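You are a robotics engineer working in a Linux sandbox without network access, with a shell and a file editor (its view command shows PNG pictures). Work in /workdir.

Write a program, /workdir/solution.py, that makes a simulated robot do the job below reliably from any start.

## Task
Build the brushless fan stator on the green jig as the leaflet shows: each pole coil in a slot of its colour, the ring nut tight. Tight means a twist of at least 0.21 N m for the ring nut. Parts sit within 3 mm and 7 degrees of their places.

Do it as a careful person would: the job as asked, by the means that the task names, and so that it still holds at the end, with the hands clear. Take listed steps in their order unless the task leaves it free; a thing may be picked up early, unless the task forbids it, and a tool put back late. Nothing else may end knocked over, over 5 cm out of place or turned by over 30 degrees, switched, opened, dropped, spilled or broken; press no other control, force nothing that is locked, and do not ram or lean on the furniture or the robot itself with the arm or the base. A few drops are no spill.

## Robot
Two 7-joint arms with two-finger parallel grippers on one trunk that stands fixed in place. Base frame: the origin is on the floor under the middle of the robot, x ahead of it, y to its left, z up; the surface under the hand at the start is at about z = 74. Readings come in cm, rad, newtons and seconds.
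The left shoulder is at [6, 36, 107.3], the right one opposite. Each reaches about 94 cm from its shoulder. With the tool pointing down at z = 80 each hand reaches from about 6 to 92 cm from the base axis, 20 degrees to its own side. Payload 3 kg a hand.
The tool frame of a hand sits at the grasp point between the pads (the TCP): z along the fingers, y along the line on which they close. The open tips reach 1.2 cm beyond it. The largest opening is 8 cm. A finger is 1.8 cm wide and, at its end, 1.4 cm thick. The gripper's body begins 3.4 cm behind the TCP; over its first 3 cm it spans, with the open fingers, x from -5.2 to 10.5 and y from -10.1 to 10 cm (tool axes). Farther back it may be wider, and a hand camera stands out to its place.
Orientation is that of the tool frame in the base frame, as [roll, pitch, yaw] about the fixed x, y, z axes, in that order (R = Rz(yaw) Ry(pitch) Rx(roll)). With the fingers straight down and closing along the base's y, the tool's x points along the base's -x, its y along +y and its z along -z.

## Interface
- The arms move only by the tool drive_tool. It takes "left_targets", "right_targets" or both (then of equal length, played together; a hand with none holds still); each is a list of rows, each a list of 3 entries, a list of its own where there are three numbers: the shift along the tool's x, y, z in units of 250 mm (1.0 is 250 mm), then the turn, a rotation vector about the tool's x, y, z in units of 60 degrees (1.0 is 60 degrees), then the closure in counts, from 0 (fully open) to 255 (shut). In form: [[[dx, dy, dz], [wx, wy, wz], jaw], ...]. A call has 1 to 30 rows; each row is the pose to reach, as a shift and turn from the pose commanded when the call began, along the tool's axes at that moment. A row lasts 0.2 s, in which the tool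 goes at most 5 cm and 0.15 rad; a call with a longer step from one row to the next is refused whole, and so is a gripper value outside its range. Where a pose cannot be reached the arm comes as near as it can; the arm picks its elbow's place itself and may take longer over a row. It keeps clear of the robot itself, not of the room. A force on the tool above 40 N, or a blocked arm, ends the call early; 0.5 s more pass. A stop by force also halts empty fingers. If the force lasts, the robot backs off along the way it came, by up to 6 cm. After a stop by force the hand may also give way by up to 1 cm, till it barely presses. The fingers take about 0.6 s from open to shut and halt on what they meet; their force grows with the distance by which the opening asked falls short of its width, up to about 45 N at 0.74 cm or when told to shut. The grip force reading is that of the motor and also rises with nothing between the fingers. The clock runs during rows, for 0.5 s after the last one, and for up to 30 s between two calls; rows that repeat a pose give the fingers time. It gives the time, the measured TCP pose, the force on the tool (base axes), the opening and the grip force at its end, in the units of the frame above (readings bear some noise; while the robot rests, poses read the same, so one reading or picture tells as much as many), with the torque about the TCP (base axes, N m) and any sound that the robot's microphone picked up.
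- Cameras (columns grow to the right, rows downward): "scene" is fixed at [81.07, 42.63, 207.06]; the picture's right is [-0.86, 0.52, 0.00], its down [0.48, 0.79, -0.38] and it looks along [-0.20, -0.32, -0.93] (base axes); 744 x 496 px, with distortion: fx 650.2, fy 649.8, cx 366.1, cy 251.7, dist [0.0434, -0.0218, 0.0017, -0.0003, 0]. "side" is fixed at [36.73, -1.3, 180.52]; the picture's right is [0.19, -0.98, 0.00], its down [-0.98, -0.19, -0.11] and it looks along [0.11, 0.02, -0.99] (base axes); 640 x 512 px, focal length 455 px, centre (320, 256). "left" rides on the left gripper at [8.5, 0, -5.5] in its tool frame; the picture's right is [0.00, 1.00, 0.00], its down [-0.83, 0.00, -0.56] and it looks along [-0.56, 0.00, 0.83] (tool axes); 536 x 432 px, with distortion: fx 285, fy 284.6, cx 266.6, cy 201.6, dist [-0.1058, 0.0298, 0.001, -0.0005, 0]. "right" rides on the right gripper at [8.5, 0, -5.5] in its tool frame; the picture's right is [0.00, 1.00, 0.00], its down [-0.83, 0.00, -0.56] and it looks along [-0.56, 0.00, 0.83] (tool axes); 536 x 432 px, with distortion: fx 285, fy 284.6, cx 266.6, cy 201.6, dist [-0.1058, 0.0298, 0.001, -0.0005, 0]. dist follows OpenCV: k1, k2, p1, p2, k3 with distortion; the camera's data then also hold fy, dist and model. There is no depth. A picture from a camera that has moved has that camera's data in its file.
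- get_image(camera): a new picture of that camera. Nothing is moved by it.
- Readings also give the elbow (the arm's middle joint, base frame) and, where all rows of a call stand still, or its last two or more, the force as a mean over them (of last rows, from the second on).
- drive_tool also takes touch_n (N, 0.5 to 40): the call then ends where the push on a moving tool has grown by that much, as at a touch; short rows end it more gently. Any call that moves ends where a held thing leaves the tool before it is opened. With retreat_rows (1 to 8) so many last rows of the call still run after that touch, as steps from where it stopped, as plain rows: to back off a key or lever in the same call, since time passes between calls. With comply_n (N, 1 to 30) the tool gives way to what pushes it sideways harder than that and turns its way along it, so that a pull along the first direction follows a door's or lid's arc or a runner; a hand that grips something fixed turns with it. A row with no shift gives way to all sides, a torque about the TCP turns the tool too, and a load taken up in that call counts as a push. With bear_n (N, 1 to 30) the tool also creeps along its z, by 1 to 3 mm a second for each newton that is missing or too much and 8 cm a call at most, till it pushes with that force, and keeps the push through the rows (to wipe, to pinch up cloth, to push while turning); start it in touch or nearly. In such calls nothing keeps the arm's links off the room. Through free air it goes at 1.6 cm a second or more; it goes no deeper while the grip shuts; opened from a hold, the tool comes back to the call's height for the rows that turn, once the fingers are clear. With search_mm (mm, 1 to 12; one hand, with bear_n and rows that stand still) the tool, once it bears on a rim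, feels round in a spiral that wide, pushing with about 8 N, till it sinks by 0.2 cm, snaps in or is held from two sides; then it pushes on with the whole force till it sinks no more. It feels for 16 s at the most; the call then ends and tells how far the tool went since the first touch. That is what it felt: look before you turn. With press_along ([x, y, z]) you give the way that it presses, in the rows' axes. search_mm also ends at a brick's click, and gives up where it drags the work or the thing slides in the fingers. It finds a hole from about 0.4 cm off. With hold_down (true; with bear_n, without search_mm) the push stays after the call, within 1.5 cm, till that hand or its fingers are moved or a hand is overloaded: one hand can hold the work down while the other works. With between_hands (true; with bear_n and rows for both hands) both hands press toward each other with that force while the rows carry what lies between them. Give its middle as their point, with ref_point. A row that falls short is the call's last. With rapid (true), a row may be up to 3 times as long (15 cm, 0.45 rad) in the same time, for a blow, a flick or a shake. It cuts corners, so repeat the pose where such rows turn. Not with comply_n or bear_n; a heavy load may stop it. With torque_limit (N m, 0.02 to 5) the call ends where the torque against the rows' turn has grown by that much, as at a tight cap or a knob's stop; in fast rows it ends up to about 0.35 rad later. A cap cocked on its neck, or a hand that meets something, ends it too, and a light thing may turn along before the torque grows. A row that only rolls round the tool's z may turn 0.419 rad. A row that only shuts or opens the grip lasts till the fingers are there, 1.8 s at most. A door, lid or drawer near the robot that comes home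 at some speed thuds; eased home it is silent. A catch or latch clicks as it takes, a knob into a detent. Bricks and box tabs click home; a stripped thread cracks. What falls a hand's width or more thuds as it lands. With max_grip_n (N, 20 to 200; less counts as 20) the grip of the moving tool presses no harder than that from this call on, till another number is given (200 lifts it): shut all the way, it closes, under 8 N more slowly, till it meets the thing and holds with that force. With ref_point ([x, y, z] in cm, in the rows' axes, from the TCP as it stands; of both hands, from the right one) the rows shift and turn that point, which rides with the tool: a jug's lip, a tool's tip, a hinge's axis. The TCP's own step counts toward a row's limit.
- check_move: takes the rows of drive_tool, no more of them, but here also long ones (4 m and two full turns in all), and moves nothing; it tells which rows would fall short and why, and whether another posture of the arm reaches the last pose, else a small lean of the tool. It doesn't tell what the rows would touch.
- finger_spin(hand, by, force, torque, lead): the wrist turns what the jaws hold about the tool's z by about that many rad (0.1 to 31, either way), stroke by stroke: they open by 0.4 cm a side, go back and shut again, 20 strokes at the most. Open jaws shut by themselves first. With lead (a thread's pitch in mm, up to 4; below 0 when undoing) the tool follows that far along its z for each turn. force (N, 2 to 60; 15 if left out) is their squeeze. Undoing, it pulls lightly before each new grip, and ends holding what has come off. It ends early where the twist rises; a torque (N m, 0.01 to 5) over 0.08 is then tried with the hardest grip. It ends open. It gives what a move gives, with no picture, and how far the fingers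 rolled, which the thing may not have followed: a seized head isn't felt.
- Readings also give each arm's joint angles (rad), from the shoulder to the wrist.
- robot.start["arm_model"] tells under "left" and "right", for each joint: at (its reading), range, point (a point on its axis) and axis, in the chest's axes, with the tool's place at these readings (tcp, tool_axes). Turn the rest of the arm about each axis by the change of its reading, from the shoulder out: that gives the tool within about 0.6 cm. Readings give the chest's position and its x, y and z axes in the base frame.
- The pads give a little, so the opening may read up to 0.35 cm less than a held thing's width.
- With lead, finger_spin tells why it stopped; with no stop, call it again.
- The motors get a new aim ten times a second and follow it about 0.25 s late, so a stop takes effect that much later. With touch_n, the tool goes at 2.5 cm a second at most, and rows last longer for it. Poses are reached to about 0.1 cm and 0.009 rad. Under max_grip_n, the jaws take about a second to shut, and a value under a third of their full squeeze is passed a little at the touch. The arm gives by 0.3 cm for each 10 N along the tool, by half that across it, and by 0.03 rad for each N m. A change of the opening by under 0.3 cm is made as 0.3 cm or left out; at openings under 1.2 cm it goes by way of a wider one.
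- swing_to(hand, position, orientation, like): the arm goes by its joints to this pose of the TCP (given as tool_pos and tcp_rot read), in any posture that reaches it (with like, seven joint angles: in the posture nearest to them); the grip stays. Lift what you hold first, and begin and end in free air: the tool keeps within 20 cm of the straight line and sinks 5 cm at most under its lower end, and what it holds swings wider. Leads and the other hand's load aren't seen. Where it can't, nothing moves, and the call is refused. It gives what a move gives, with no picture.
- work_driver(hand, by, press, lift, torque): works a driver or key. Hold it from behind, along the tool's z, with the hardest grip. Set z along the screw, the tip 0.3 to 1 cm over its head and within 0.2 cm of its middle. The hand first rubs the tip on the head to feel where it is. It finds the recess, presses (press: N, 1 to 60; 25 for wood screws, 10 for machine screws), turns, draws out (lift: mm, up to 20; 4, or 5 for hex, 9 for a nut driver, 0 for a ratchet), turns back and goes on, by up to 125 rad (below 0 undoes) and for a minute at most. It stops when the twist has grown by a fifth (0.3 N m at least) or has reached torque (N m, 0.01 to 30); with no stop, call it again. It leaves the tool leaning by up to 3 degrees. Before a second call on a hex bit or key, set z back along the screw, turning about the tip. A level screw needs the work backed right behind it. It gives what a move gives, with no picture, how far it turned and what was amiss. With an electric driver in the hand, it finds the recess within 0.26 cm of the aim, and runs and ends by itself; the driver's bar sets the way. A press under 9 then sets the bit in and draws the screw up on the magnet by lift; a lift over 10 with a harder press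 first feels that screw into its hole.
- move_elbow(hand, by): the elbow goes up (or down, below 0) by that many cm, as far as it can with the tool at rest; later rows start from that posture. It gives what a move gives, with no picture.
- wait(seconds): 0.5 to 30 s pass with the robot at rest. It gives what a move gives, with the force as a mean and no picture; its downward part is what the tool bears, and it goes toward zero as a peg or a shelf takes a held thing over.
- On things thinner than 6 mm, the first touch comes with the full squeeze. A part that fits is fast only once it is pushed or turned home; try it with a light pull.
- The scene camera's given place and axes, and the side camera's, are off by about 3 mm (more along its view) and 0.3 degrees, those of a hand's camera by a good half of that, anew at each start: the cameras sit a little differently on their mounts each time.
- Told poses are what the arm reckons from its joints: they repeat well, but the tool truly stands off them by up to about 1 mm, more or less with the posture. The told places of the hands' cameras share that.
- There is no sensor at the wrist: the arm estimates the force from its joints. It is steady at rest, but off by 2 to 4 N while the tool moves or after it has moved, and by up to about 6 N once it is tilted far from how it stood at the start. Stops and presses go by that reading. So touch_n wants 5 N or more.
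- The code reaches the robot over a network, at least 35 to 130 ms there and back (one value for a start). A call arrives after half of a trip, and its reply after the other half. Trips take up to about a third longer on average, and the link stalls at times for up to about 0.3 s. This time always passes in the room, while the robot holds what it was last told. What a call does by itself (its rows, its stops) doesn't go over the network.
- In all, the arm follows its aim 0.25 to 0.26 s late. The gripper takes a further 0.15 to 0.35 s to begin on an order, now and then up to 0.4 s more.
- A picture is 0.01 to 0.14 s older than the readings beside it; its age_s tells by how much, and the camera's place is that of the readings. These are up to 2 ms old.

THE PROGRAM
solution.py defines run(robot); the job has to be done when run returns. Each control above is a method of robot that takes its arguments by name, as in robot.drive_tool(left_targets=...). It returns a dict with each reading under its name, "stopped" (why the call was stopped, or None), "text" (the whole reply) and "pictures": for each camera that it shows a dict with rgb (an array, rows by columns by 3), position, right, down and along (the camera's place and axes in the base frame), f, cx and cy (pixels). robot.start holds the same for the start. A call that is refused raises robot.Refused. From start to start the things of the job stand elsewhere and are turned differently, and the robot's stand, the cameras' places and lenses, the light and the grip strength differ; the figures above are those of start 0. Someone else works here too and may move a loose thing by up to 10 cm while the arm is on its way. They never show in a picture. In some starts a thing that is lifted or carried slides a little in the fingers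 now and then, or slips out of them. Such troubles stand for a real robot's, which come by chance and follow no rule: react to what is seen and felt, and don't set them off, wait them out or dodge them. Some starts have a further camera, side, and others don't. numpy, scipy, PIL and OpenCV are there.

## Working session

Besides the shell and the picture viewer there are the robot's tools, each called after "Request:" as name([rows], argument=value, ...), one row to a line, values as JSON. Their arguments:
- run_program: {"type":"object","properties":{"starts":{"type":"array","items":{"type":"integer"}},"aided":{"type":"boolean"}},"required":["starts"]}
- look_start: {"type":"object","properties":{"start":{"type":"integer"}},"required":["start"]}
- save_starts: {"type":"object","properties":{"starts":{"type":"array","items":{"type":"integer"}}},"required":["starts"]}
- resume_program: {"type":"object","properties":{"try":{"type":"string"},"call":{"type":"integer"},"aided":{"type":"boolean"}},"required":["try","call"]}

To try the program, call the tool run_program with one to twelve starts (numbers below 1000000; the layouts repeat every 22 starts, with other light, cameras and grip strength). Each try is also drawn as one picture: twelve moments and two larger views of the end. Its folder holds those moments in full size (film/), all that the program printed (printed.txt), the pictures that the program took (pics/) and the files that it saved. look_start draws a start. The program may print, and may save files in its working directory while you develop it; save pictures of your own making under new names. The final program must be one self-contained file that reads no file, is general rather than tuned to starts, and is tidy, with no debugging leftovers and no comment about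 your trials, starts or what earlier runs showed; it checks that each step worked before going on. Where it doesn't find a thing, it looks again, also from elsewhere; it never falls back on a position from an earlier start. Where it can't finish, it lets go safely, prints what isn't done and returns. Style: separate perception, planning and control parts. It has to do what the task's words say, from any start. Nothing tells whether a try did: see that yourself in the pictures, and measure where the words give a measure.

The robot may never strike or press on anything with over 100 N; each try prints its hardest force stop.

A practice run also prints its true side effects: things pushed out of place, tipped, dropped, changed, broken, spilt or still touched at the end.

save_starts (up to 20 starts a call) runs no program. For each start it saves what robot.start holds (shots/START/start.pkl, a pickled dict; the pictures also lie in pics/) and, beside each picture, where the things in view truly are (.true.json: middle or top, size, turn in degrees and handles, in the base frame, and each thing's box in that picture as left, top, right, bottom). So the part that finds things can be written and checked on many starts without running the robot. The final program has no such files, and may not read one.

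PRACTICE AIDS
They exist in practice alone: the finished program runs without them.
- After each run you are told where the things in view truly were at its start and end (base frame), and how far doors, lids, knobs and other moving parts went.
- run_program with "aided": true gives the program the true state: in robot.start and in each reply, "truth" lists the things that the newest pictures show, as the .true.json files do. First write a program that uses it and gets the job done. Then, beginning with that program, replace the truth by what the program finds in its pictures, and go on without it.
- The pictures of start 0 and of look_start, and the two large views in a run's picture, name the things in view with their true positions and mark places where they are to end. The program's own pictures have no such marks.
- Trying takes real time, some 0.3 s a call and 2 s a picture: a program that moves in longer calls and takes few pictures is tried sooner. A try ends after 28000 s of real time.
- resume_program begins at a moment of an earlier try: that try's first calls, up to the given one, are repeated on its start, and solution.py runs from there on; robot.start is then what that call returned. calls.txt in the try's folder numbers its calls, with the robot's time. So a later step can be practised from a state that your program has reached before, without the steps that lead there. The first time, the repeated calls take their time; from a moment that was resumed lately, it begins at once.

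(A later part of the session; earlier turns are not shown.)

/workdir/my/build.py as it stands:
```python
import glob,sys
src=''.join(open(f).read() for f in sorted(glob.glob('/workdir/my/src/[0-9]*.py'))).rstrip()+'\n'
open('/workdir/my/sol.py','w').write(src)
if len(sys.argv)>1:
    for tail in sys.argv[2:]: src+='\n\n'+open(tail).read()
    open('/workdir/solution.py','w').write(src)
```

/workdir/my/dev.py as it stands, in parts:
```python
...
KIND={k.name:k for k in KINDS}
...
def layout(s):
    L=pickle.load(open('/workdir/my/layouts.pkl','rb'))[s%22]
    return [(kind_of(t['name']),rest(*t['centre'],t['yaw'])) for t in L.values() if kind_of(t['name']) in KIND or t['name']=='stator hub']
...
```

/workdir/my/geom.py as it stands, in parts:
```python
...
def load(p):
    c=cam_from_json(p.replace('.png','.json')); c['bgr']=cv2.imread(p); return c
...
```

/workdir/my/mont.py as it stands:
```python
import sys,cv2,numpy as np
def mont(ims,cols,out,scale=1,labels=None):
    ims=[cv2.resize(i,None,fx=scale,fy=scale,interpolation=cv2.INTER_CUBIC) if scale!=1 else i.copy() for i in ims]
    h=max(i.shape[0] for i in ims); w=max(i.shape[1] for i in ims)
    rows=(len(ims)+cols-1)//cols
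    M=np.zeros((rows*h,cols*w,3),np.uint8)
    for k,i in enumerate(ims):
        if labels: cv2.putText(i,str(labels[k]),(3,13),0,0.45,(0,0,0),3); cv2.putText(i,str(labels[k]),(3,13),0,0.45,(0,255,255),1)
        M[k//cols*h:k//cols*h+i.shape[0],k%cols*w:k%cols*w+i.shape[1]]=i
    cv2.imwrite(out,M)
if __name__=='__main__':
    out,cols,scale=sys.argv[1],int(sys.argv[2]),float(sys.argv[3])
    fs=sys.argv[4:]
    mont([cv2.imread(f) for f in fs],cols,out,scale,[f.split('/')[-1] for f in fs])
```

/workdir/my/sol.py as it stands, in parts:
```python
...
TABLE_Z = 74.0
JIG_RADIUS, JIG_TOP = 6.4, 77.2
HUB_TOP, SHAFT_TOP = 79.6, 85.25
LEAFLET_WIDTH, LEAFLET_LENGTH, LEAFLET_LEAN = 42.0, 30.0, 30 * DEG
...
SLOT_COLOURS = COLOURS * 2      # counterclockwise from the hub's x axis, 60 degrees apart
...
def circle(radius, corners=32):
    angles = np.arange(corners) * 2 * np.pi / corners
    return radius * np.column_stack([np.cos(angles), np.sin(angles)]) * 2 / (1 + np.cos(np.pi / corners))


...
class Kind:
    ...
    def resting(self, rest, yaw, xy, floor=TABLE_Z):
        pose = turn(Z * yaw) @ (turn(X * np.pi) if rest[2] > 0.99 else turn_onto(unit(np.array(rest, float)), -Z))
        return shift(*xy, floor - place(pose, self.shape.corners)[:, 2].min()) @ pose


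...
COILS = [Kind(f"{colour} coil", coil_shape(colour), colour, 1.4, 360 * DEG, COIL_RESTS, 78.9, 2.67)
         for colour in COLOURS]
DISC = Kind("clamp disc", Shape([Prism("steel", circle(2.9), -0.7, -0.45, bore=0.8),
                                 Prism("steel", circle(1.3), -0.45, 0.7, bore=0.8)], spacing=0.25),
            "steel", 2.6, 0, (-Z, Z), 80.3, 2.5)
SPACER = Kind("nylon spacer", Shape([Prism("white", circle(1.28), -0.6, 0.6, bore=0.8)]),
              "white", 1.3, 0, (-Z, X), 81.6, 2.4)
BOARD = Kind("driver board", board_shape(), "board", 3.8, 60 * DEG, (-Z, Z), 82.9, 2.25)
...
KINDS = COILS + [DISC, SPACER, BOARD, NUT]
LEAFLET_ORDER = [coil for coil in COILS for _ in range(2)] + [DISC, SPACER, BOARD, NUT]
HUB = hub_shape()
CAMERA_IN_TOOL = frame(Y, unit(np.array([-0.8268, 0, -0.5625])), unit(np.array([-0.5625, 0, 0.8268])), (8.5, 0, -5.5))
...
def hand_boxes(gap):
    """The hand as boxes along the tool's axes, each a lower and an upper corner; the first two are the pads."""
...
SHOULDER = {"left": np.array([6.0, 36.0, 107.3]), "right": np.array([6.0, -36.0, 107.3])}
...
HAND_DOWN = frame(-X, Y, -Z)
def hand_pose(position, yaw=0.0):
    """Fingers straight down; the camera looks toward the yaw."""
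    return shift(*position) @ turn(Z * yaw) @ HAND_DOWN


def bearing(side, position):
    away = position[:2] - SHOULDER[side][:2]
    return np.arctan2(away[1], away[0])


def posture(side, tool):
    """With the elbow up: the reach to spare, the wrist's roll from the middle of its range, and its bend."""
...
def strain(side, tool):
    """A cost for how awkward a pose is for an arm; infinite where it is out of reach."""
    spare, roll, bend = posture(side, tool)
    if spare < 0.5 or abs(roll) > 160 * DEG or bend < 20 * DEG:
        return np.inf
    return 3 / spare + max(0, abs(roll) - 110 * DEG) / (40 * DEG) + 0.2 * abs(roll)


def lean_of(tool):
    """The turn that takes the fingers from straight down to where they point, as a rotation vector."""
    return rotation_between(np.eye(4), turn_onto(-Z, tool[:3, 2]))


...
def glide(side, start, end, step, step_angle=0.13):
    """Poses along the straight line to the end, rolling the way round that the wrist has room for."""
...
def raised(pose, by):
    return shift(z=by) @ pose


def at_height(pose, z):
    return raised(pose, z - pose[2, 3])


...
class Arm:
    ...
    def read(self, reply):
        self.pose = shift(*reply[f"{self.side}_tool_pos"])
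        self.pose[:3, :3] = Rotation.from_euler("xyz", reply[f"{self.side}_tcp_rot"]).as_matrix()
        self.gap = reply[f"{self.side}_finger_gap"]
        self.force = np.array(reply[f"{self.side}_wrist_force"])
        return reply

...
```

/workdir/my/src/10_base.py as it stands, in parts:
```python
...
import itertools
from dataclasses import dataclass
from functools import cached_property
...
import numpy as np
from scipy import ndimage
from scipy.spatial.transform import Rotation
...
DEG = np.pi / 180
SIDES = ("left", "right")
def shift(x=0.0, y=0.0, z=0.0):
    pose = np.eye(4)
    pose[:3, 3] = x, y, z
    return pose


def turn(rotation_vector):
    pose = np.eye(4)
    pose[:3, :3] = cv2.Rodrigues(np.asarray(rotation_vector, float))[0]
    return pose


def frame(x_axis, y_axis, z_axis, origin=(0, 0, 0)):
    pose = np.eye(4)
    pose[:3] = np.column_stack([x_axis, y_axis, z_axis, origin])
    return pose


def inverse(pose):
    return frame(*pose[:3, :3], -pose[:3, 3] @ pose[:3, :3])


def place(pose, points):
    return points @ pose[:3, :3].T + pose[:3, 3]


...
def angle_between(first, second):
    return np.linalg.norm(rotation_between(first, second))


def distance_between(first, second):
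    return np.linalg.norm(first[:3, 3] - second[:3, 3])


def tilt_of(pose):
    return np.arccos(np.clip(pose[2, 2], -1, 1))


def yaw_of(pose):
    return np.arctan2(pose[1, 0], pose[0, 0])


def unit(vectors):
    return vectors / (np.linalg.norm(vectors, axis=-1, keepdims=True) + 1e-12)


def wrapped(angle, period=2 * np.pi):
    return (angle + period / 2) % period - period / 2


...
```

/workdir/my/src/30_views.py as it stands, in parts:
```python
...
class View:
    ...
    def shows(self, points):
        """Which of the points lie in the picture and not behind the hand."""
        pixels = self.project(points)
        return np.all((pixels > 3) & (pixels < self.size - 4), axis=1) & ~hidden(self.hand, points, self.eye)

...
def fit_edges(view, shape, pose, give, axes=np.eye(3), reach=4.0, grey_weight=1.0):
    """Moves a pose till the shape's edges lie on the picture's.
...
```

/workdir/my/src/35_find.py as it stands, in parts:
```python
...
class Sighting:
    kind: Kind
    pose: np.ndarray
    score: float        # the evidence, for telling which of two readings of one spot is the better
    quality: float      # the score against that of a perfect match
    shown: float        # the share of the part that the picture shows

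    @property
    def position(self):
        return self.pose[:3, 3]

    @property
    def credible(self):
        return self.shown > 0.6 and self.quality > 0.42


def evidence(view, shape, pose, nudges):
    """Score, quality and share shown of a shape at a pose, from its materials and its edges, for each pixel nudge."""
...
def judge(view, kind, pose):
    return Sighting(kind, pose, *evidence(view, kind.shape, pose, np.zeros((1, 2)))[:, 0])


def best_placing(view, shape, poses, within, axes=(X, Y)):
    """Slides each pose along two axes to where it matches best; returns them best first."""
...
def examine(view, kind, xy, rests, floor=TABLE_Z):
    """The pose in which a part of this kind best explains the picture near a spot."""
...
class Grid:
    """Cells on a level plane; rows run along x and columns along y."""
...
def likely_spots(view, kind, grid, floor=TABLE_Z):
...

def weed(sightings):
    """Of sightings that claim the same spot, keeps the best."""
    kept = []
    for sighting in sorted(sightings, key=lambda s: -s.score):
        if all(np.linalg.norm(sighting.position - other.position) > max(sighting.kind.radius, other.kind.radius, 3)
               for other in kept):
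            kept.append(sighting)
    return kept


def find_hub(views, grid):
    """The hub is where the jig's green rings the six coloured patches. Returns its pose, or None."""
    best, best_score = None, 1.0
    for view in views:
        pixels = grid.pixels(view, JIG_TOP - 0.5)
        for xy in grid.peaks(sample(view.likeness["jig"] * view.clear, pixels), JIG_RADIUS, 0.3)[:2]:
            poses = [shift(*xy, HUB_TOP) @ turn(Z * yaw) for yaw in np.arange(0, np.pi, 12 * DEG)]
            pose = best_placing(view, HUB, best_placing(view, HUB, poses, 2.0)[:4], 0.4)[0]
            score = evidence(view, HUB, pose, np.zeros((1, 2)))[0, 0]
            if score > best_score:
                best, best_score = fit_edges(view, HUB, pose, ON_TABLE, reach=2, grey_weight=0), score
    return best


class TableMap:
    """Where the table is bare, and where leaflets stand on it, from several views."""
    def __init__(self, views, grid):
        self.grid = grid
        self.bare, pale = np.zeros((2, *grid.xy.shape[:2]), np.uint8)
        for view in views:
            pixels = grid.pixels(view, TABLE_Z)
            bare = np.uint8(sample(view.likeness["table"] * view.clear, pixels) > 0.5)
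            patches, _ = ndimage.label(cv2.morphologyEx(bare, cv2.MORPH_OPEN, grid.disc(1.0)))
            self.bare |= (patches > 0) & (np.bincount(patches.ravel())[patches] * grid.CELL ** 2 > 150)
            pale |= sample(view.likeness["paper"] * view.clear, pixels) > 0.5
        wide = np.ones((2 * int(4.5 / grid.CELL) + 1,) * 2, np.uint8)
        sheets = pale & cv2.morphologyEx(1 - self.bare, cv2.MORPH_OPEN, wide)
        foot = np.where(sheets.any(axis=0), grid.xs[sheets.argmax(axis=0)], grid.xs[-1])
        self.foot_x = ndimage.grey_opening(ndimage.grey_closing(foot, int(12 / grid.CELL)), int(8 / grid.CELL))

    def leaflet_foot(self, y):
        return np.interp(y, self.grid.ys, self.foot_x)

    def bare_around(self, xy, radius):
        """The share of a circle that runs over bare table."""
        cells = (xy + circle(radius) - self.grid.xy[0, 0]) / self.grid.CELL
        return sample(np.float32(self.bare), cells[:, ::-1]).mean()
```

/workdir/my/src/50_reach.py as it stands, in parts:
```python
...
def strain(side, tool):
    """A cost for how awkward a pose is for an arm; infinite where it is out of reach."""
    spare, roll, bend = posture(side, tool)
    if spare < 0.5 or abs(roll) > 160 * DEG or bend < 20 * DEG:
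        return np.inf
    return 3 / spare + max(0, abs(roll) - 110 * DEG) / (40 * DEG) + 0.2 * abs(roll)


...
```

View /workdir/my/a.png

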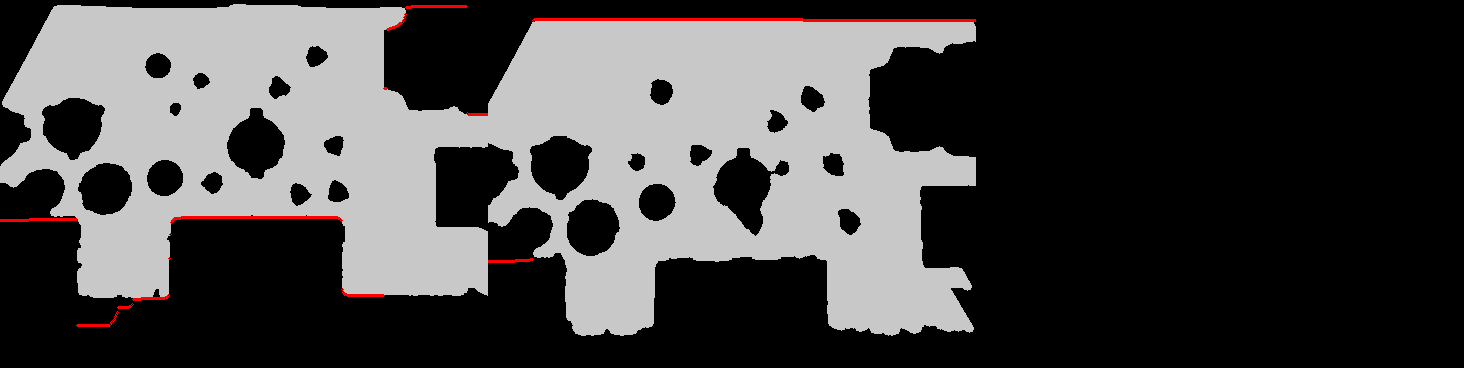

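```bash
cd /workdir; python3 - <<'E'
p='my/src/35_find.py'; s=open(p).read()
a=s.index("        sheets = pale &"); b=s.index("    def leaflet_foot")
s=s[:a]+'''        covered = cv2.morphologyEx(1 - self.bare, cv2.MORPH_OPEN, wide)
        paper_ahead = cv2.blur(np.float32(pale & covered), (int(6 / grid.CELL),) * 2, anchor=(-1, 0))
        feet = (np.diff(np.int8(covered), axis=0, prepend=1) > 0) & (paper_ahead > 0.35)
        foot = np.where(feet.any(axis=0), grid.xs[feet.argmax(axis=0)], grid.xs[-1])
        foot = ndimage.grey_opening(foot, int(10 / grid.CELL), mode="nearest")
        self.foot_x = ndimage.grey_closing(foot, int(16 / grid.CELL), mode="nearest")

'''+s[b:]
s=s.replace('''    pose: np.ndarray
    score: float ''','''    pose: np.ndarray
    eye: np.ndarray         # where it was seen from
    score: float ''').replace("    score: float        #","    score: float            #").replace("    quality: float      #","    quality: float          #").replace("    shown: float        #","    shown: float            #")
s=s.replace("return Sighting(kind, pose, *evidence","return Sighting(kind, pose, view.eye, *evidence")
a=s.index("def weed"); b=s.index("def find_hub")
s=s[:a]+'''def weed(sightings):
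    """Of sightings that claim the same line of sight, keeps the best."""
    kept = []
    for one in sorted(sightings, key=lambda sighting: -sighting.score):
        sight = unit(one.position - one.eye)
        if all(np.linalg.norm(np.cross(other.position - one.position, sight)) > 0.9 + max(other.kind.radius, 1.5)
               for other in kept):
            kept.append(one)
    return kept


'''+s[b:]
s+='''
def measure_hub(view, hub):
    """The hub's pose as one close picture shows it, or None where its patches can't be made out."""
    pose = best_placing(view, HUB, [hub], 0.5)[0]
    pose = fit_edges(view, HUB, pose, (1, 1, 1, 0.002, 0.002, 0.1), grey_weight=0)
    _, quality, shown = evidence(view, HUB, pose, np.zeros((1, 2)))[:, 0]
    return pose if quality > 0.5 and shown > 0.6 else None


def calibrate(views, hub):
    """From views of the hub with the wrist rolled: the camera's mount error, and the hub's pose for that arm."""
    seen = [(view, pose) for view in views if (pose := measure_hub(view, hub)) is not None]
    if len(seen) < 3:
        return None
    equations = np.vstack([np.column_stack([-view.tool[:3, :3], X, Y]) for view, _ in seen])
    positions = np.concatenate([pose[:3, 3] - HUB_TOP * Z for _, pose in seen])
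    solution = np.linalg.lstsq(equations, positions, rcond=None)[0]
    if np.abs(equations @ solution - positions).max() > 0.2:
        return None
    yaw = yaw_of(hub) + np.mean([wrapped(yaw_of(pose) - yaw_of(hub)) for _, pose in seen])
    return solution[:3], shift(*solution[3:], HUB_TOP) @ turn(Z * yaw)


def measure_hold(view, kind, expected):
    """The pose of a held part in the tool's frame. Between flat pads it can only slide along them and tip."""
    across_sight = unit(np.cross(Y, expected[:3, 3] - CAMERA_IN_TOOL[:3, 3]))
    give = (0.4, 0.02, 0.4, 0.005, 0.15, 0.01)
    fits = []
    for slide, tip in itertools.product((0, -0.35, 0.35, -0.7, 0.7), (0, -12 * DEG, 12 * DEG, -25 * DEG, 25 * DEG)):
        start = view.tool @ shift(*slide * across_sight) @ turn(Y * tip) @ expected
        fits.append(judge(view, kind, fit_edges(view, kind.shape, start, give, view.tool[:3, :3])))

    def merit(fit):
        pose = inverse(view.tool) @ fit.pose
        return fit.quality - 0.04 * distance_between(pose, expected) - 0.1 * angle_between(pose, expected)

    return inverse(view.tool) @ max(fits, key=merit).pose

'''
open(p,'w').write(s)
E
cat > my/src/40_scene.py <<'E'

WORK_AREA = Grid((30, -66), (122, 58))


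class Scene:
    """What is known of the table: the hub, the things to keep clear of, the loose parts and the fitted ones."""

    def __init__(self, views, hub):
        self.hub = hub
        self.fitted = []
        self.survey(views)

    def survey(self, views):
        self.table = TableMap(views, WORK_AREA)
        self.loose = weed(sighting for view in views for sighting in self.search(view, WORK_AREA, rests=1))
        self.fixed_points = np.vstack([self.jig_points(), self.leaflet_points(), self.clutter_points()])

    def search(self, view, grid, rests, kinds=KINDS):
        """The parts that a picture shows on the table, each lying in one of its first so many ways."""
        found = []
        for kind in kinds:
            for xy in likely_spots(view, kind, grid):
                if (np.linalg.norm(xy - self.hub[:2, 3]) > JIG_RADIUS and xy[0] < self.table.leaflet_foot(xy[1])
                        and self.table.bare_around(xy, kind.radius + 2.8) > 0.3):
                    found.append(examine(view, kind, xy, kind.rests[:rests]))
        return [sighting for sighting in found if sighting.credible]

    def revise(self, view, xy, radius, wanted):
        """Takes in what a new picture shows around a spot. The wanted kind may have fallen over."""
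        def in_sight(part):
            return np.abs(part.position[:2] - xy).max() < radius and view.shows(place(part.pose, part.kind.shape.corners)).all()

        grid = Grid(xy - radius, xy + radius)
        others = [kind for kind in KINDS if kind is not wanted]
        fresh = weed(self.search(view, grid, None, [wanted]) + self.search(view, grid, 1, others))
        self.loose = fresh + [old for old in self.loose if not in_sight(old) and all(
            distance_between(old.pose, new.pose) > 2.5 for new in fresh)]
        return [sighting for sighting in fresh if sighting.kind is wanted]

    def forget(self, part):
        self.loose = [other for other in self.loose if other is not part]

    def jig_points(self):
        rings = [(JIG_RADIUS, JIG_TOP), (JIG_RADIUS, JIG_TOP - 1.6), (4.7, JIG_TOP), (2.95, HUB_TOP)]
        points = [(*xy, z) for radius, z in rings for xy in circle(radius, 48)]
        points += [(*xy, z) for z in np.linspace(HUB_TOP, SHAFT_TOP, 9) for xy in circle(0.62, 8)]
        points += [(x, y, TABLE_Z + 0.7) for x in (-0.9, 0, 0.9) for y in (-8.1, -7.2, 7.2, 8.1)]       # its two ears
        return with_margin(place(at_height(self.hub, 0), np.array(points)), 0.3)

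    def leaflet_points(self):
        slope = np.array([np.sin(LEAFLET_LEAN), 0, np.cos(LEAFLET_LEAN)])
        feet = np.array([(self.table.leaflet_foot(y), y, TABLE_Z) for y in WORK_AREA.ys[::5]])
        return with_margin(np.vstack([feet + along * slope for along in np.arange(0, LEAFLET_LENGTH + 1, 1.5)]), 1.0)

    def clutter_points(self):
        xy = WORK_AREA.xy[::4, ::4][self.table.bare[::4, ::4] == 0]
        known = [(self.hub[:2, 3], 10.5)] + [(part.position[:2], part.kind.radius + 3) for part in self.loose]
        xy = xy[np.all([np.linalg.norm(xy - middle, axis=1) > radius for middle, radius in known], axis=0)]
        xy = xy[xy[:, 0] < self.table.leaflet_foot(xy[:, 1]) - 1]
        return with_margin(np.column_stack([xy, np.full(len(xy), TABLE_Z + 2.0)]), 0.0)

    def obstacles(self, but=None):
        """Points on everything in the hand's way, each with the distance to keep from it."""
        loose = [with_margin(place(part.pose, part.kind.shape.points), 0.35) for part in self.loose if part is not but]
        fitted = [with_margin(place(pose, kind.shape.points), 0.0) for kind, pose in self.fitted]
        return np.vstack([self.fixed_points] + loose + fitted)


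def with_margin(points, margin):
    return np.column_stack([points, np.full(len(points), margin)])

E
cat > my/src/60_plan.py <<'E'

TRAVEL_Z, CARRY_Z = 89.0, 81.0
APPROACH_ROOM, RELEASE_ROOM = 1.4, 0.45         # how much wider than the part the fingers stand
COIL_SEAT = shift(4.03, 0, COILS[0].seat_z - HUB_TOP)       # in the frame of a slot
DOVETAIL_FOOT = np.array([-1.6, 0, -0.7])


def box_clearance(obstacles, pose, boxes):
    local = (obstacles[:, :3] - pose[:3, 3]) @ pose[:3, :3]
    near = np.all((local > boxes[:, 0].min(axis=0) - 3) & (local < boxes[:, 1].max(axis=0) + 3), axis=1)
    outside = np.maximum(boxes[:, None, 0] - local[near], local[near] - boxes[:, None, 1]).max(axis=2)
    return (outside - obstacles[near, 3]).min(initial=2.0)


def clearance(obstacles, tool, gap, load=None):
    """The room that is left around the hand and around its load, a kind and a pose in the tool's frame."""
    boxes = hand_boxes(gap)
    lowest = tool[2, 3] + np.minimum(boxes[:, 0] * tool[2, :3], boxes[:, 1] * tool[2, :3]).sum(axis=1).min()
    room = box_clearance(obstacles, tool, boxes) if lowest > TABLE_Z + 0.25 else -1.0
    if load:
        corners = load[0].shape.corners
        room = min(room, box_clearance(obstacles, tool @ load[1], np.array([[corners.min(axis=0), corners.max(axis=0)]])))
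    return room


def room_from_above(obstacles, tool, gap):
    """The least room on the way straight down to a pose."""
    return min(clearance(obstacles, raised(tool, height), gap) for height in (0, 0.8, 1.6, 2.5, 3.5, 5, 7, 10))


def route(side, start, goal, obstacles, gap, load=None):
    """Waypoints up, across and down, as low as is safe; None where there is no way."""
    lowest = CARRY_Z if load else TRAVEL_Z
    ways = [[at_height(start, max(z, start[2, 3])), at_height(goal, max(z, goal[2, 3])), goal]
            for z in np.arange(lowest, 108, 1.5)]
    for way in ways:
        across = [way[0]] + glide(side, way[0], way[1], 1.0, 0.1)
        if all(clearance(obstacles, pose, gap, load) > 0.3 and posture(side, pose)[0] > 0.2 for pose in across):
            return way
    return None


@dataclass(eq=False)
class Grip:
    pose: np.ndarray        # of the tool, in the part's frame
    width: float


@dataclass(eq=False)
class Move:
    """An arm takes a part with a grip and brings it to a goal: its place in the stator, or a spot on the table."""
    side: str
    grip: Grip
    goal: np.ndarray
    final: bool


def fitting_grips(kind):
    """The grips with which a part can be fitted. A coil's dovetail has to point at the camera."""
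    if kind.is_coil:
        return [Grip(shift(0.3, 0, 0.9) @ turn(Y * pitch * DEG) @ HAND_DOWN, kind.width) for pitch in (0, 7, -7, 13, -13)]
    return [Grip(hand_pose((0, 0, 1.0), yaw), kind.width) for yaw in np.arange(24) * 15 * DEG]


def moving_grips(part):
    """All the grips with which a part can be taken as it lies, leaning by up to 50 degrees."""
    kind, up = part.kind, part.pose[2, :3]
    if kind.is_coil:
        pinches = [(Y, 0.3 * X, kind.width), (X, 0 * X, 4.0), (Z, 0.3 * X, 3.0)]
    elif abs(up[2]) > 0.95:
        pinches = [(place(turn(Z * yaw), X), 0.1 * Z, kind.width) for yaw in np.arange(8) * np.pi / 8]
    else:
        pinches = [(unit(np.cross(up, Z)), 0.1 * Z, kind.width)]
    for (axis, middle, width), sign, pitch in itertools.product(pinches, (1, -1), np.arange(-50, 51, 10) * DEG):
        if abs(axis @ up) > 0.45:
            continue
        fingers = place(turn(axis * pitch), -unit(up - (up @ axis) * axis))
        beside = with_margin(kind.shape.points[np.abs(kind.shape.points @ axis) > width / 2 + 0.25], 0.1)
        for short in (0.2, 0.55, 0.9, 1.25):
            pose = frame(np.cross(sign * axis, fingers), sign * axis, fingers, middle - short * fingers)
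            obstacles = np.column_stack([place(part.pose, beside[:, :3]), beside[:, 3]])
            if min(room_from_above(obstacles, part.pose @ pose, gap) for gap in (width, width + APPROACH_ROOM)) > 0:
                yield Grip(pose, width)
                break


def seats(kind, hub, fitted):
    """The poses in which a part may end."""
    if not kind.is_coil:
        turns = np.arange(0, 2 * np.pi, kind.period or 30 * DEG)
        return [at_height(hub, kind.seat_z) @ turn(Z * yaw) for yaw in turns]
    poses = [hub @ turn(Z * slot * 60 * DEG) @ COIL_SEAT for slot in range(6) if SLOT_COLOURS[slot] == kind.signature]
    return [pose for pose in poses if all(distance_between(pose, taken) > 2 for _, taken in fitted)]


def lowest_release(tool):
    """Over the shaft the hand's body has to stay above its tip; a ring drops the rest of the way."""
    return at_height(tool, max(tool[2, 3], SHAFT_TOP - 3.4 + 0.15))


def lean_cost(tool):
    return 2 * np.linalg.norm(lean_of(tool))


def fitting_move(scene, part, sides, obstacles):
    """The easiest way to take a part straight to its place, or None."""
    if tilt_of(part.pose) > 10 * DEG:
        return None
    options = []
    for side, grip in itertools.product(sides, fitting_grips(part.kind)):
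        pick = part.pose @ grip.pose
        pick_cost = strain(side, pick) + lean_cost(pick) + 0.3 * sides.index(side)
        for seat in seats(part.kind, scene.hub, scene.fitted) if np.isfinite(pick_cost) else ():
            cost = pick_cost + strain(side, seat @ grip.pose) + 0.1 * angle_between(pick, seat @ grip.pose)
            if np.isfinite(cost):
                options.append((cost, Move(side, grip, seat, True)))
    options.sort(key=lambda option: option[0])
    rooms = {}
    for wanted_room, (_, move) in itertools.product((0.6, 0.0), options):
        if move.grip not in rooms:
            rooms[move.grip] = room_from_above(obstacles, part.pose @ move.grip.pose, move.grip.width + APPROACH_ROOM)
        if rooms[move.grip] > wanted_room and (
                not part.kind.is_coil or room_from_above(obstacles, move.goal @ move.grip.pose, move.grip.width) > -0.1):
            return move
    return None


def free_spots(scene, obstacles, near, count=5):
    """Spots of bare table with much room around them, handy to the hub and to a given place."""
    xy = WORK_AREA.xy[::8, ::8].reshape(-1, 2)
    from_hub = np.linalg.norm(xy - scene.hub[:2, 3], axis=1)
    reach = np.min([np.linalg.norm(xy - SHOULDER[side][:2], axis=1) for side in SIDES], axis=0)
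    xy = xy[(from_hub > 13) & (from_hub < 32) & (reach < 74) & (reach > 38)]
    room = cKDTree(obstacles[:, :2]).query(xy)[0]
    cost = 0.05 * np.linalg.norm(xy - near[:2], axis=1) - 0.5 * np.minimum(room, 9)
    spots = []
    for index in np.argsort(cost):
        if room[index] > 5 and all(np.linalg.norm(xy[index] - spot) > 7 for spot in spots):
            spots.append(xy[index])
    return spots[:count]


def set_down_options(kind, grip, rest, spots):
    """Poses in which to put a held part down so that it comes to lie as wanted, with a cost for any tilt."""
    for tilt in (0, 15 * DEG, -15 * DEG):
        tipped = kind.resting(rest, 0, (0, 0)) @ turn(grip.pose[:3, 1] * tilt)
        tipped = raised(tipped, TABLE_Z - place(tipped, kind.shape.corners)[:, 2].min())
        if np.linalg.norm(lean_of(tipped @ grip.pose)) < 52 * DEG:
            for (rank, spot), yaw in itertools.product(enumerate(spots), np.arange(12) * 30 * DEG):
                yield 0.3 * rank + 4 * abs(tilt), shift(*spot) @ turn(Z * yaw) @ tipped


def staging_move(scene, part, picks, sides, obstacles):
    """The easiest way to put a part down where it can be taken for fitting, or else to get it nearer to that.

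    picks lists the cost, side and grip of each way to take it.
    """
    kind, down = part.kind, -part.pose[2, :3]
    spots = free_spots(scene, obstacles, part.position)
    lying = int(np.argmax([unit(np.array(rest, float)) @ down for rest in kind.rests]))
    for rest in list(kind.rests[:min(max(lying, 1), 2)]) + [down]:
        options = []
        for pick_cost, side, grip in picks:
            for cost, goal in set_down_options(kind, grip, rest, spots):
                cost += pick_cost + strain(side, goal @ grip.pose) + 0.1 * angle_between(part.pose, goal)
                if np.isfinite(cost):
                    options.append((cost, Move(side, grip, goal, False)))
        for _, move in sorted(options, key=lambda option: option[0]):
            if room_from_above(obstacles, move.goal @ move.grip.pose, move.grip.width + APPROACH_ROOM) > 0.5:
                staged = replace(part, pose=kind.resting(rest, yaw_of(move.goal), move.goal[:2, 3]))
                if rest is not kind.rests[0] or fitting_move(scene, staged, sides, obstacles):
                    return move
    return None


def plan_move(scene, part, sides):
    """What to do next with a part; sides lists the arms, the one to prefer first."""
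    obstacles = scene.obstacles(but=part)
    move = fitting_move(scene, part, sides, obstacles)
    if move:
        return move
    picks = []
    for grip in moving_grips(part):
        pick = part.pose @ grip.pose
        room = room_from_above(obstacles, pick, grip.width + APPROACH_ROOM)
        for side in sides:
            cost = strain(side, pick) + lean_cost(pick) + 1.5 * max(0, 1 - room) + 0.3 * (grip.width != part.kind.width)
            if room > 0 and np.isfinite(cost):
                picks.append((cost, side, grip))
    picks.sort(key=lambda pick: pick[0])
    return staging_move(scene, part, picks[:6] if tilt_of(part.pose) < 10 * DEG else picks, sides, obstacles)


def viewpoint(side, xy, height, roll=0.0):
    """A pose from which the camera looks down on a spot, drawn back where the arm is too short; None if too far."""
    outward = np.r_[unit(xy - SHOULDER[side][:2]), 0]
    for back in np.arange(0, 18, 1.0):
        pose = hand_pose(np.r_[xy, height] - back * outward, bearing(side, xy) + roll)
        if posture(side, pose)[0] > 2.0 and np.isfinite(strain(side, pose)):
            return pose
    return None


def nearest_side(xy):
    return min(SIDES, key=lambda side: np.linalg.norm(xy - SHOULDER[side][:2]))

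E
sed -i 's/^from dataclasses import dataclass$/from dataclasses import dataclass, replace/; s/^from scipy import ndimage$/from scipy import ndimage\nfrom scipy.spatial import cKDTree/' my/src/10_base.py
cd my; python3 build.py; cat > t8.py <<'E'
from dev import *
# plan all layouts with true poses and a made-up leaflet
class FakeTable:
    def __init__(s,hub):
        s.hub=hub; s.bare=np.ones(WORK_AREA.xy.shape[:2],np.uint8); r=WORK_AREA.xy-hub[:2,3]
        s.bare[(r[...,0]<-40)|((r[...,0]<-8)&(r[...,0]>-35)&(r[...,1]>32))|(np.linalg.norm(r-(11,-37.5),axis=-1)<6.5)|(np.linalg.norm(r-(-3.8,-45.5),axis=-1)<8)]=0
    def leaflet_foot(s,y):
        d=y-s.hub[1,3]; return s.hub[0,3]+np.where((d>-20)&(d<22)|(d<-44),18.2,np.where(d>44,1,50))
def fake_scene(n):
    L=layout(n); hubs=[P for k,P in L if k=='stator hub'] or [rest(65.7,-7,80,90)]
    sc=Scene.__new__(Scene); sc.hub=rest(*hubs[0][:2,3],79.6,90); sc.fitted=[]; sc.table=FakeTable(sc.hub)
    sc.loose=[Sighting(KIND[k],P,np.zeros(3),1,1,1) for k,P in L if k in KIND]
    sc.fixed_points=np.vstack([sc.jig_points(),sc.leaflet_points(),sc.clutter_points()]); return sc
if __name__=='__main__':
  for n in map(int,sys.argv[1:]) if sys.argv[1:] else range(22):
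    sc=fake_scene(n); out=[]; sides=list(SIDES); t=time.time()
    for k in LEAFLET_ORDER:
        c=[p for p in sc.loose if p.kind is k]
        if not c: out.append('?'); continue
        p=c[0]; o=''
        for _ in range(3):
            m=plan_move(sc,p,sides)
            if m is None: o+=f'NONE{p.position[:2]}{yaw_of(p.pose)/DEG:.0f}'; sc.forget(p); break
            sides=[m.side]+[s for s in SIDES if s!=m.side]
            lean=np.linalg.norm(lean_of(p.pose@m.grip.pose))/DEG
            o+=m.side[0].upper()+(f'{lean:.0f}' if lean>1 else '')+('' if m.grip.width==k.width else 'x')
            hover=raised(m.goal@m.grip.pose,5.2 if k.is_coil else 86.4+.7-k.seat_z) if m.final else raised(m.goal@m.grip.pose,2)
            if route(m.side,p.pose@m.grip.pose,hover,sc.obstacles(but=p),m.grip.width,(k,inverse(m.grip.pose))) is None: o+='NOROUTE'
            if m.final: sc.forget(p); sc.fitted.append((k,m.goal)); break
            p.pose=m.goal; o+='>'
        out.append(o)
    print(n,' '.join(out),round(time.time()-t,1))
E
python3 t8.py
```

```text
0 L13 R7 L NONE[79.6  1.6]-179 L>L13 R L L R R 1.5
1 L13 L7 R R L20x>L R R R R R10>R 4.0
2 R R13 L10x>L13 R R L7 R10>R10>R10> R R R 18.2
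3 L7 R R13 L7 R R L L R L 0.6
4 L R L NONE[82.3 14.8]25 R7 L7 R L R R 0.9
5 R13 NONE[85.5  0.7]-159 L L13 R R7 L L R R 0.9
6 Rx>R L10x>L7 R7 L20x>L13 R R R10>L R R L 3.7
7 R L>R7 L30>R7 R>R7 R R10x>R R10>R R R10>R R 9.0
8 L L10>L13 L7 R L30x>L L L L R R 1.7
9 R13 R20x>R L13 R L20x>L R13 R R R R 1.5
10 L13 R50x>R7 R L>R13 L L13 R L R R 1.9
11 R7 L13 L20x>R L7 NONE[ 61.1 -11.8]-129 R>R7 R R R10>L R 3.9
12 R10x>R R R R7 L R L L R R 1.6
13 R L>R7 R R13 R7 L13 R R10>R R R 2.5
14 R L7 L R R Lx>L L L L R 1.8
15 L7 R L R L R L L R L 0.8
16 Rx>R R13 R7 R R10x>R R R10>R10>R10> R R R 20.4
17 R R13 R7 R13 R NONE[89.4  6.3]-97 R10>L R R L 3.5
18 NONE[85.2 -7.6]119 R7 L Lx>R13 R NONE[85.6  5.7]-22 R R10>R R R 3.8
19 Lx>L L13 R R L L7 R R R R 1.6
20 L L13 Lx>L7 L L L7 L R10>L R R 2.7
21 L7 R R L>R13 R R13 R R R R 1.2
```

```bash
cd /workdir; python3 - <<'E'
p='my/src/60_plan.py'; s=open(p).read()
s=s.replace('''        return [Grip(shift(0.3, 0, 0.9) @ turn(Y * pitch * DEG) @ HAND_DOWN, kind.width) for pitch in (0, 7, -7, 13, -13)]
''','''        return [Grip(shift(0.35 + 0.8 * min(pitch, 0), 0, 0.9 + 2 * abs(pitch)) @ turn(Y * pitch) @ HAND_DOWN, kind.width)
                for pitch in np.array([0, 4, -4, 7, -7, 10, -10]) * DEG]
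''')
s=s.replace('''        for short in (0.2, 0.55, 0.9, 1.25):
            pose = frame(np.cross(sign * axis, fingers), sign * axis, fingers, middle - short * fingers)
            obstacles = np.column_stack([place(part.pose, beside[:, :3]), beside[:, 3]])
''','''        obstacles = with_margin(place(part.pose, beside), 0.1)
        for short, inward in itertools.product((0.2, 0.55, 0.9, 1.25), (0, 0.3, 0.6) if axis is Y else (0,)):
            pose = frame(np.cross(sign * axis, fingers), sign * axis, fingers, middle - inward * X - short * fingers)
''').replace("        beside = with_margin(kind.shape.points[np.abs(kind.shape.points @ axis) > width / 2 + 0.25], 0.1)\n","        beside = kind.shape.points[np.abs(kind.shape.points @ axis) > width / 2 + 0.25]\n")
s=s.replace("return 2 * np.linalg.norm(lean_of(tool))","return 3 * np.linalg.norm(lean_of(tool))")
open(p,'w').write(s)
p='my/src/50_reach.py'; s=open(p).read()
s=s.replace("return 3 / spare +","return 1 / spare +"); open(p,'w').write(s)
E
cd my; python3 build.py; cat > t9.py <<'E'
from t8 import *
for n,k in ((2,DISC),(16,SPACER),(7,DISC),(7,BOARD),(17,DISC),(20,SPACER)):
    sc=fake_scene(n); p=[q for q in sc.loose if q.kind is k][0]; ob=sc.obstacles(but=p)
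    print(n,k.name,p.position,sc.hub[:2,3],[round(np.linalg.norm(p.position[:2]-SHOULDER[s][:2]),1) for s in SIDES],np.round([room_from_above(ob,p.pose@g.pose,g.width+1.4) for g in fitting_grips(k)[::2]],1))
E
python3 t9.py; python3 t8.py 0 4 5 11 17 18
```

```text
2 clamp disc [ 53.9 -38.4  74.7] [ 65.7 -17. ] [np.float64(88.5), np.float64(48.0)] [2.  2.  1.8 1.8 2.  2.  2.  2.  1.8 1.8 2.  2. ]
16 nylon spacer [ 66.3 -27.6  74.6] [ 65.7 -17. ] [np.float64(87.6), np.float64(60.9)] [-0.2  0.5 -0.3 -0.7  0.3  1.5  1.6  0.5 -0.3 -0.7  0.3  0.6]
7 clamp disc [ 55.9 -21.6  74.7] [ 75.7 -17. ] [np.float64(76.2), np.float64(51.9)] [2.  2.  2.  2.  1.8 1.8 2.  2.  2.  2.  1.8 1.8]
7 driver board [ 51.8 -43.2  74.7] [ 75.7 -17. ] [np.float64(91.5), np.float64(46.4)] [2. 2. 2. 2. 2. 2. 2. 2. 2. 2. 2. 2.]
17 clamp disc [ 57.8 -48.5  74.7] [ 65.7 -17. ] [np.float64(99.1), np.float64(53.3)] [2.  2.  2.  2.  1.8 2.  2.  2.  2.  2.  1.8 2. ]
20 nylon spacer [ 57.2 -26.2  74.6] [70.7 -2. ] [np.float64(80.6), np.float64(52.1)] [2. 2. 2. 2. 2. 2. 2. 2. 2. 2. 2. 2.]
0 Lx>L R4 L L20>L L>L10 R L L R R 2.3
4 L R L NONE[82.3 14.8]25 R4 L4 R L R R 1.0
5 L10 NONE[85.5  0.7]-159 L L10>R10 R10 R L L R R 1.8
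11 R4 L L10x>L L NONE[ 61.1 -11.8]-129 R>R4 R R R10>L R 4.1
17 R R4 R4 R10 R NONE[89.4  6.3]-97 R10>L R R L 3.6
18 NONE[85.2 -7.6]119 R4 L Lx>R10 R L20>L R R10>R R R 4.2
```

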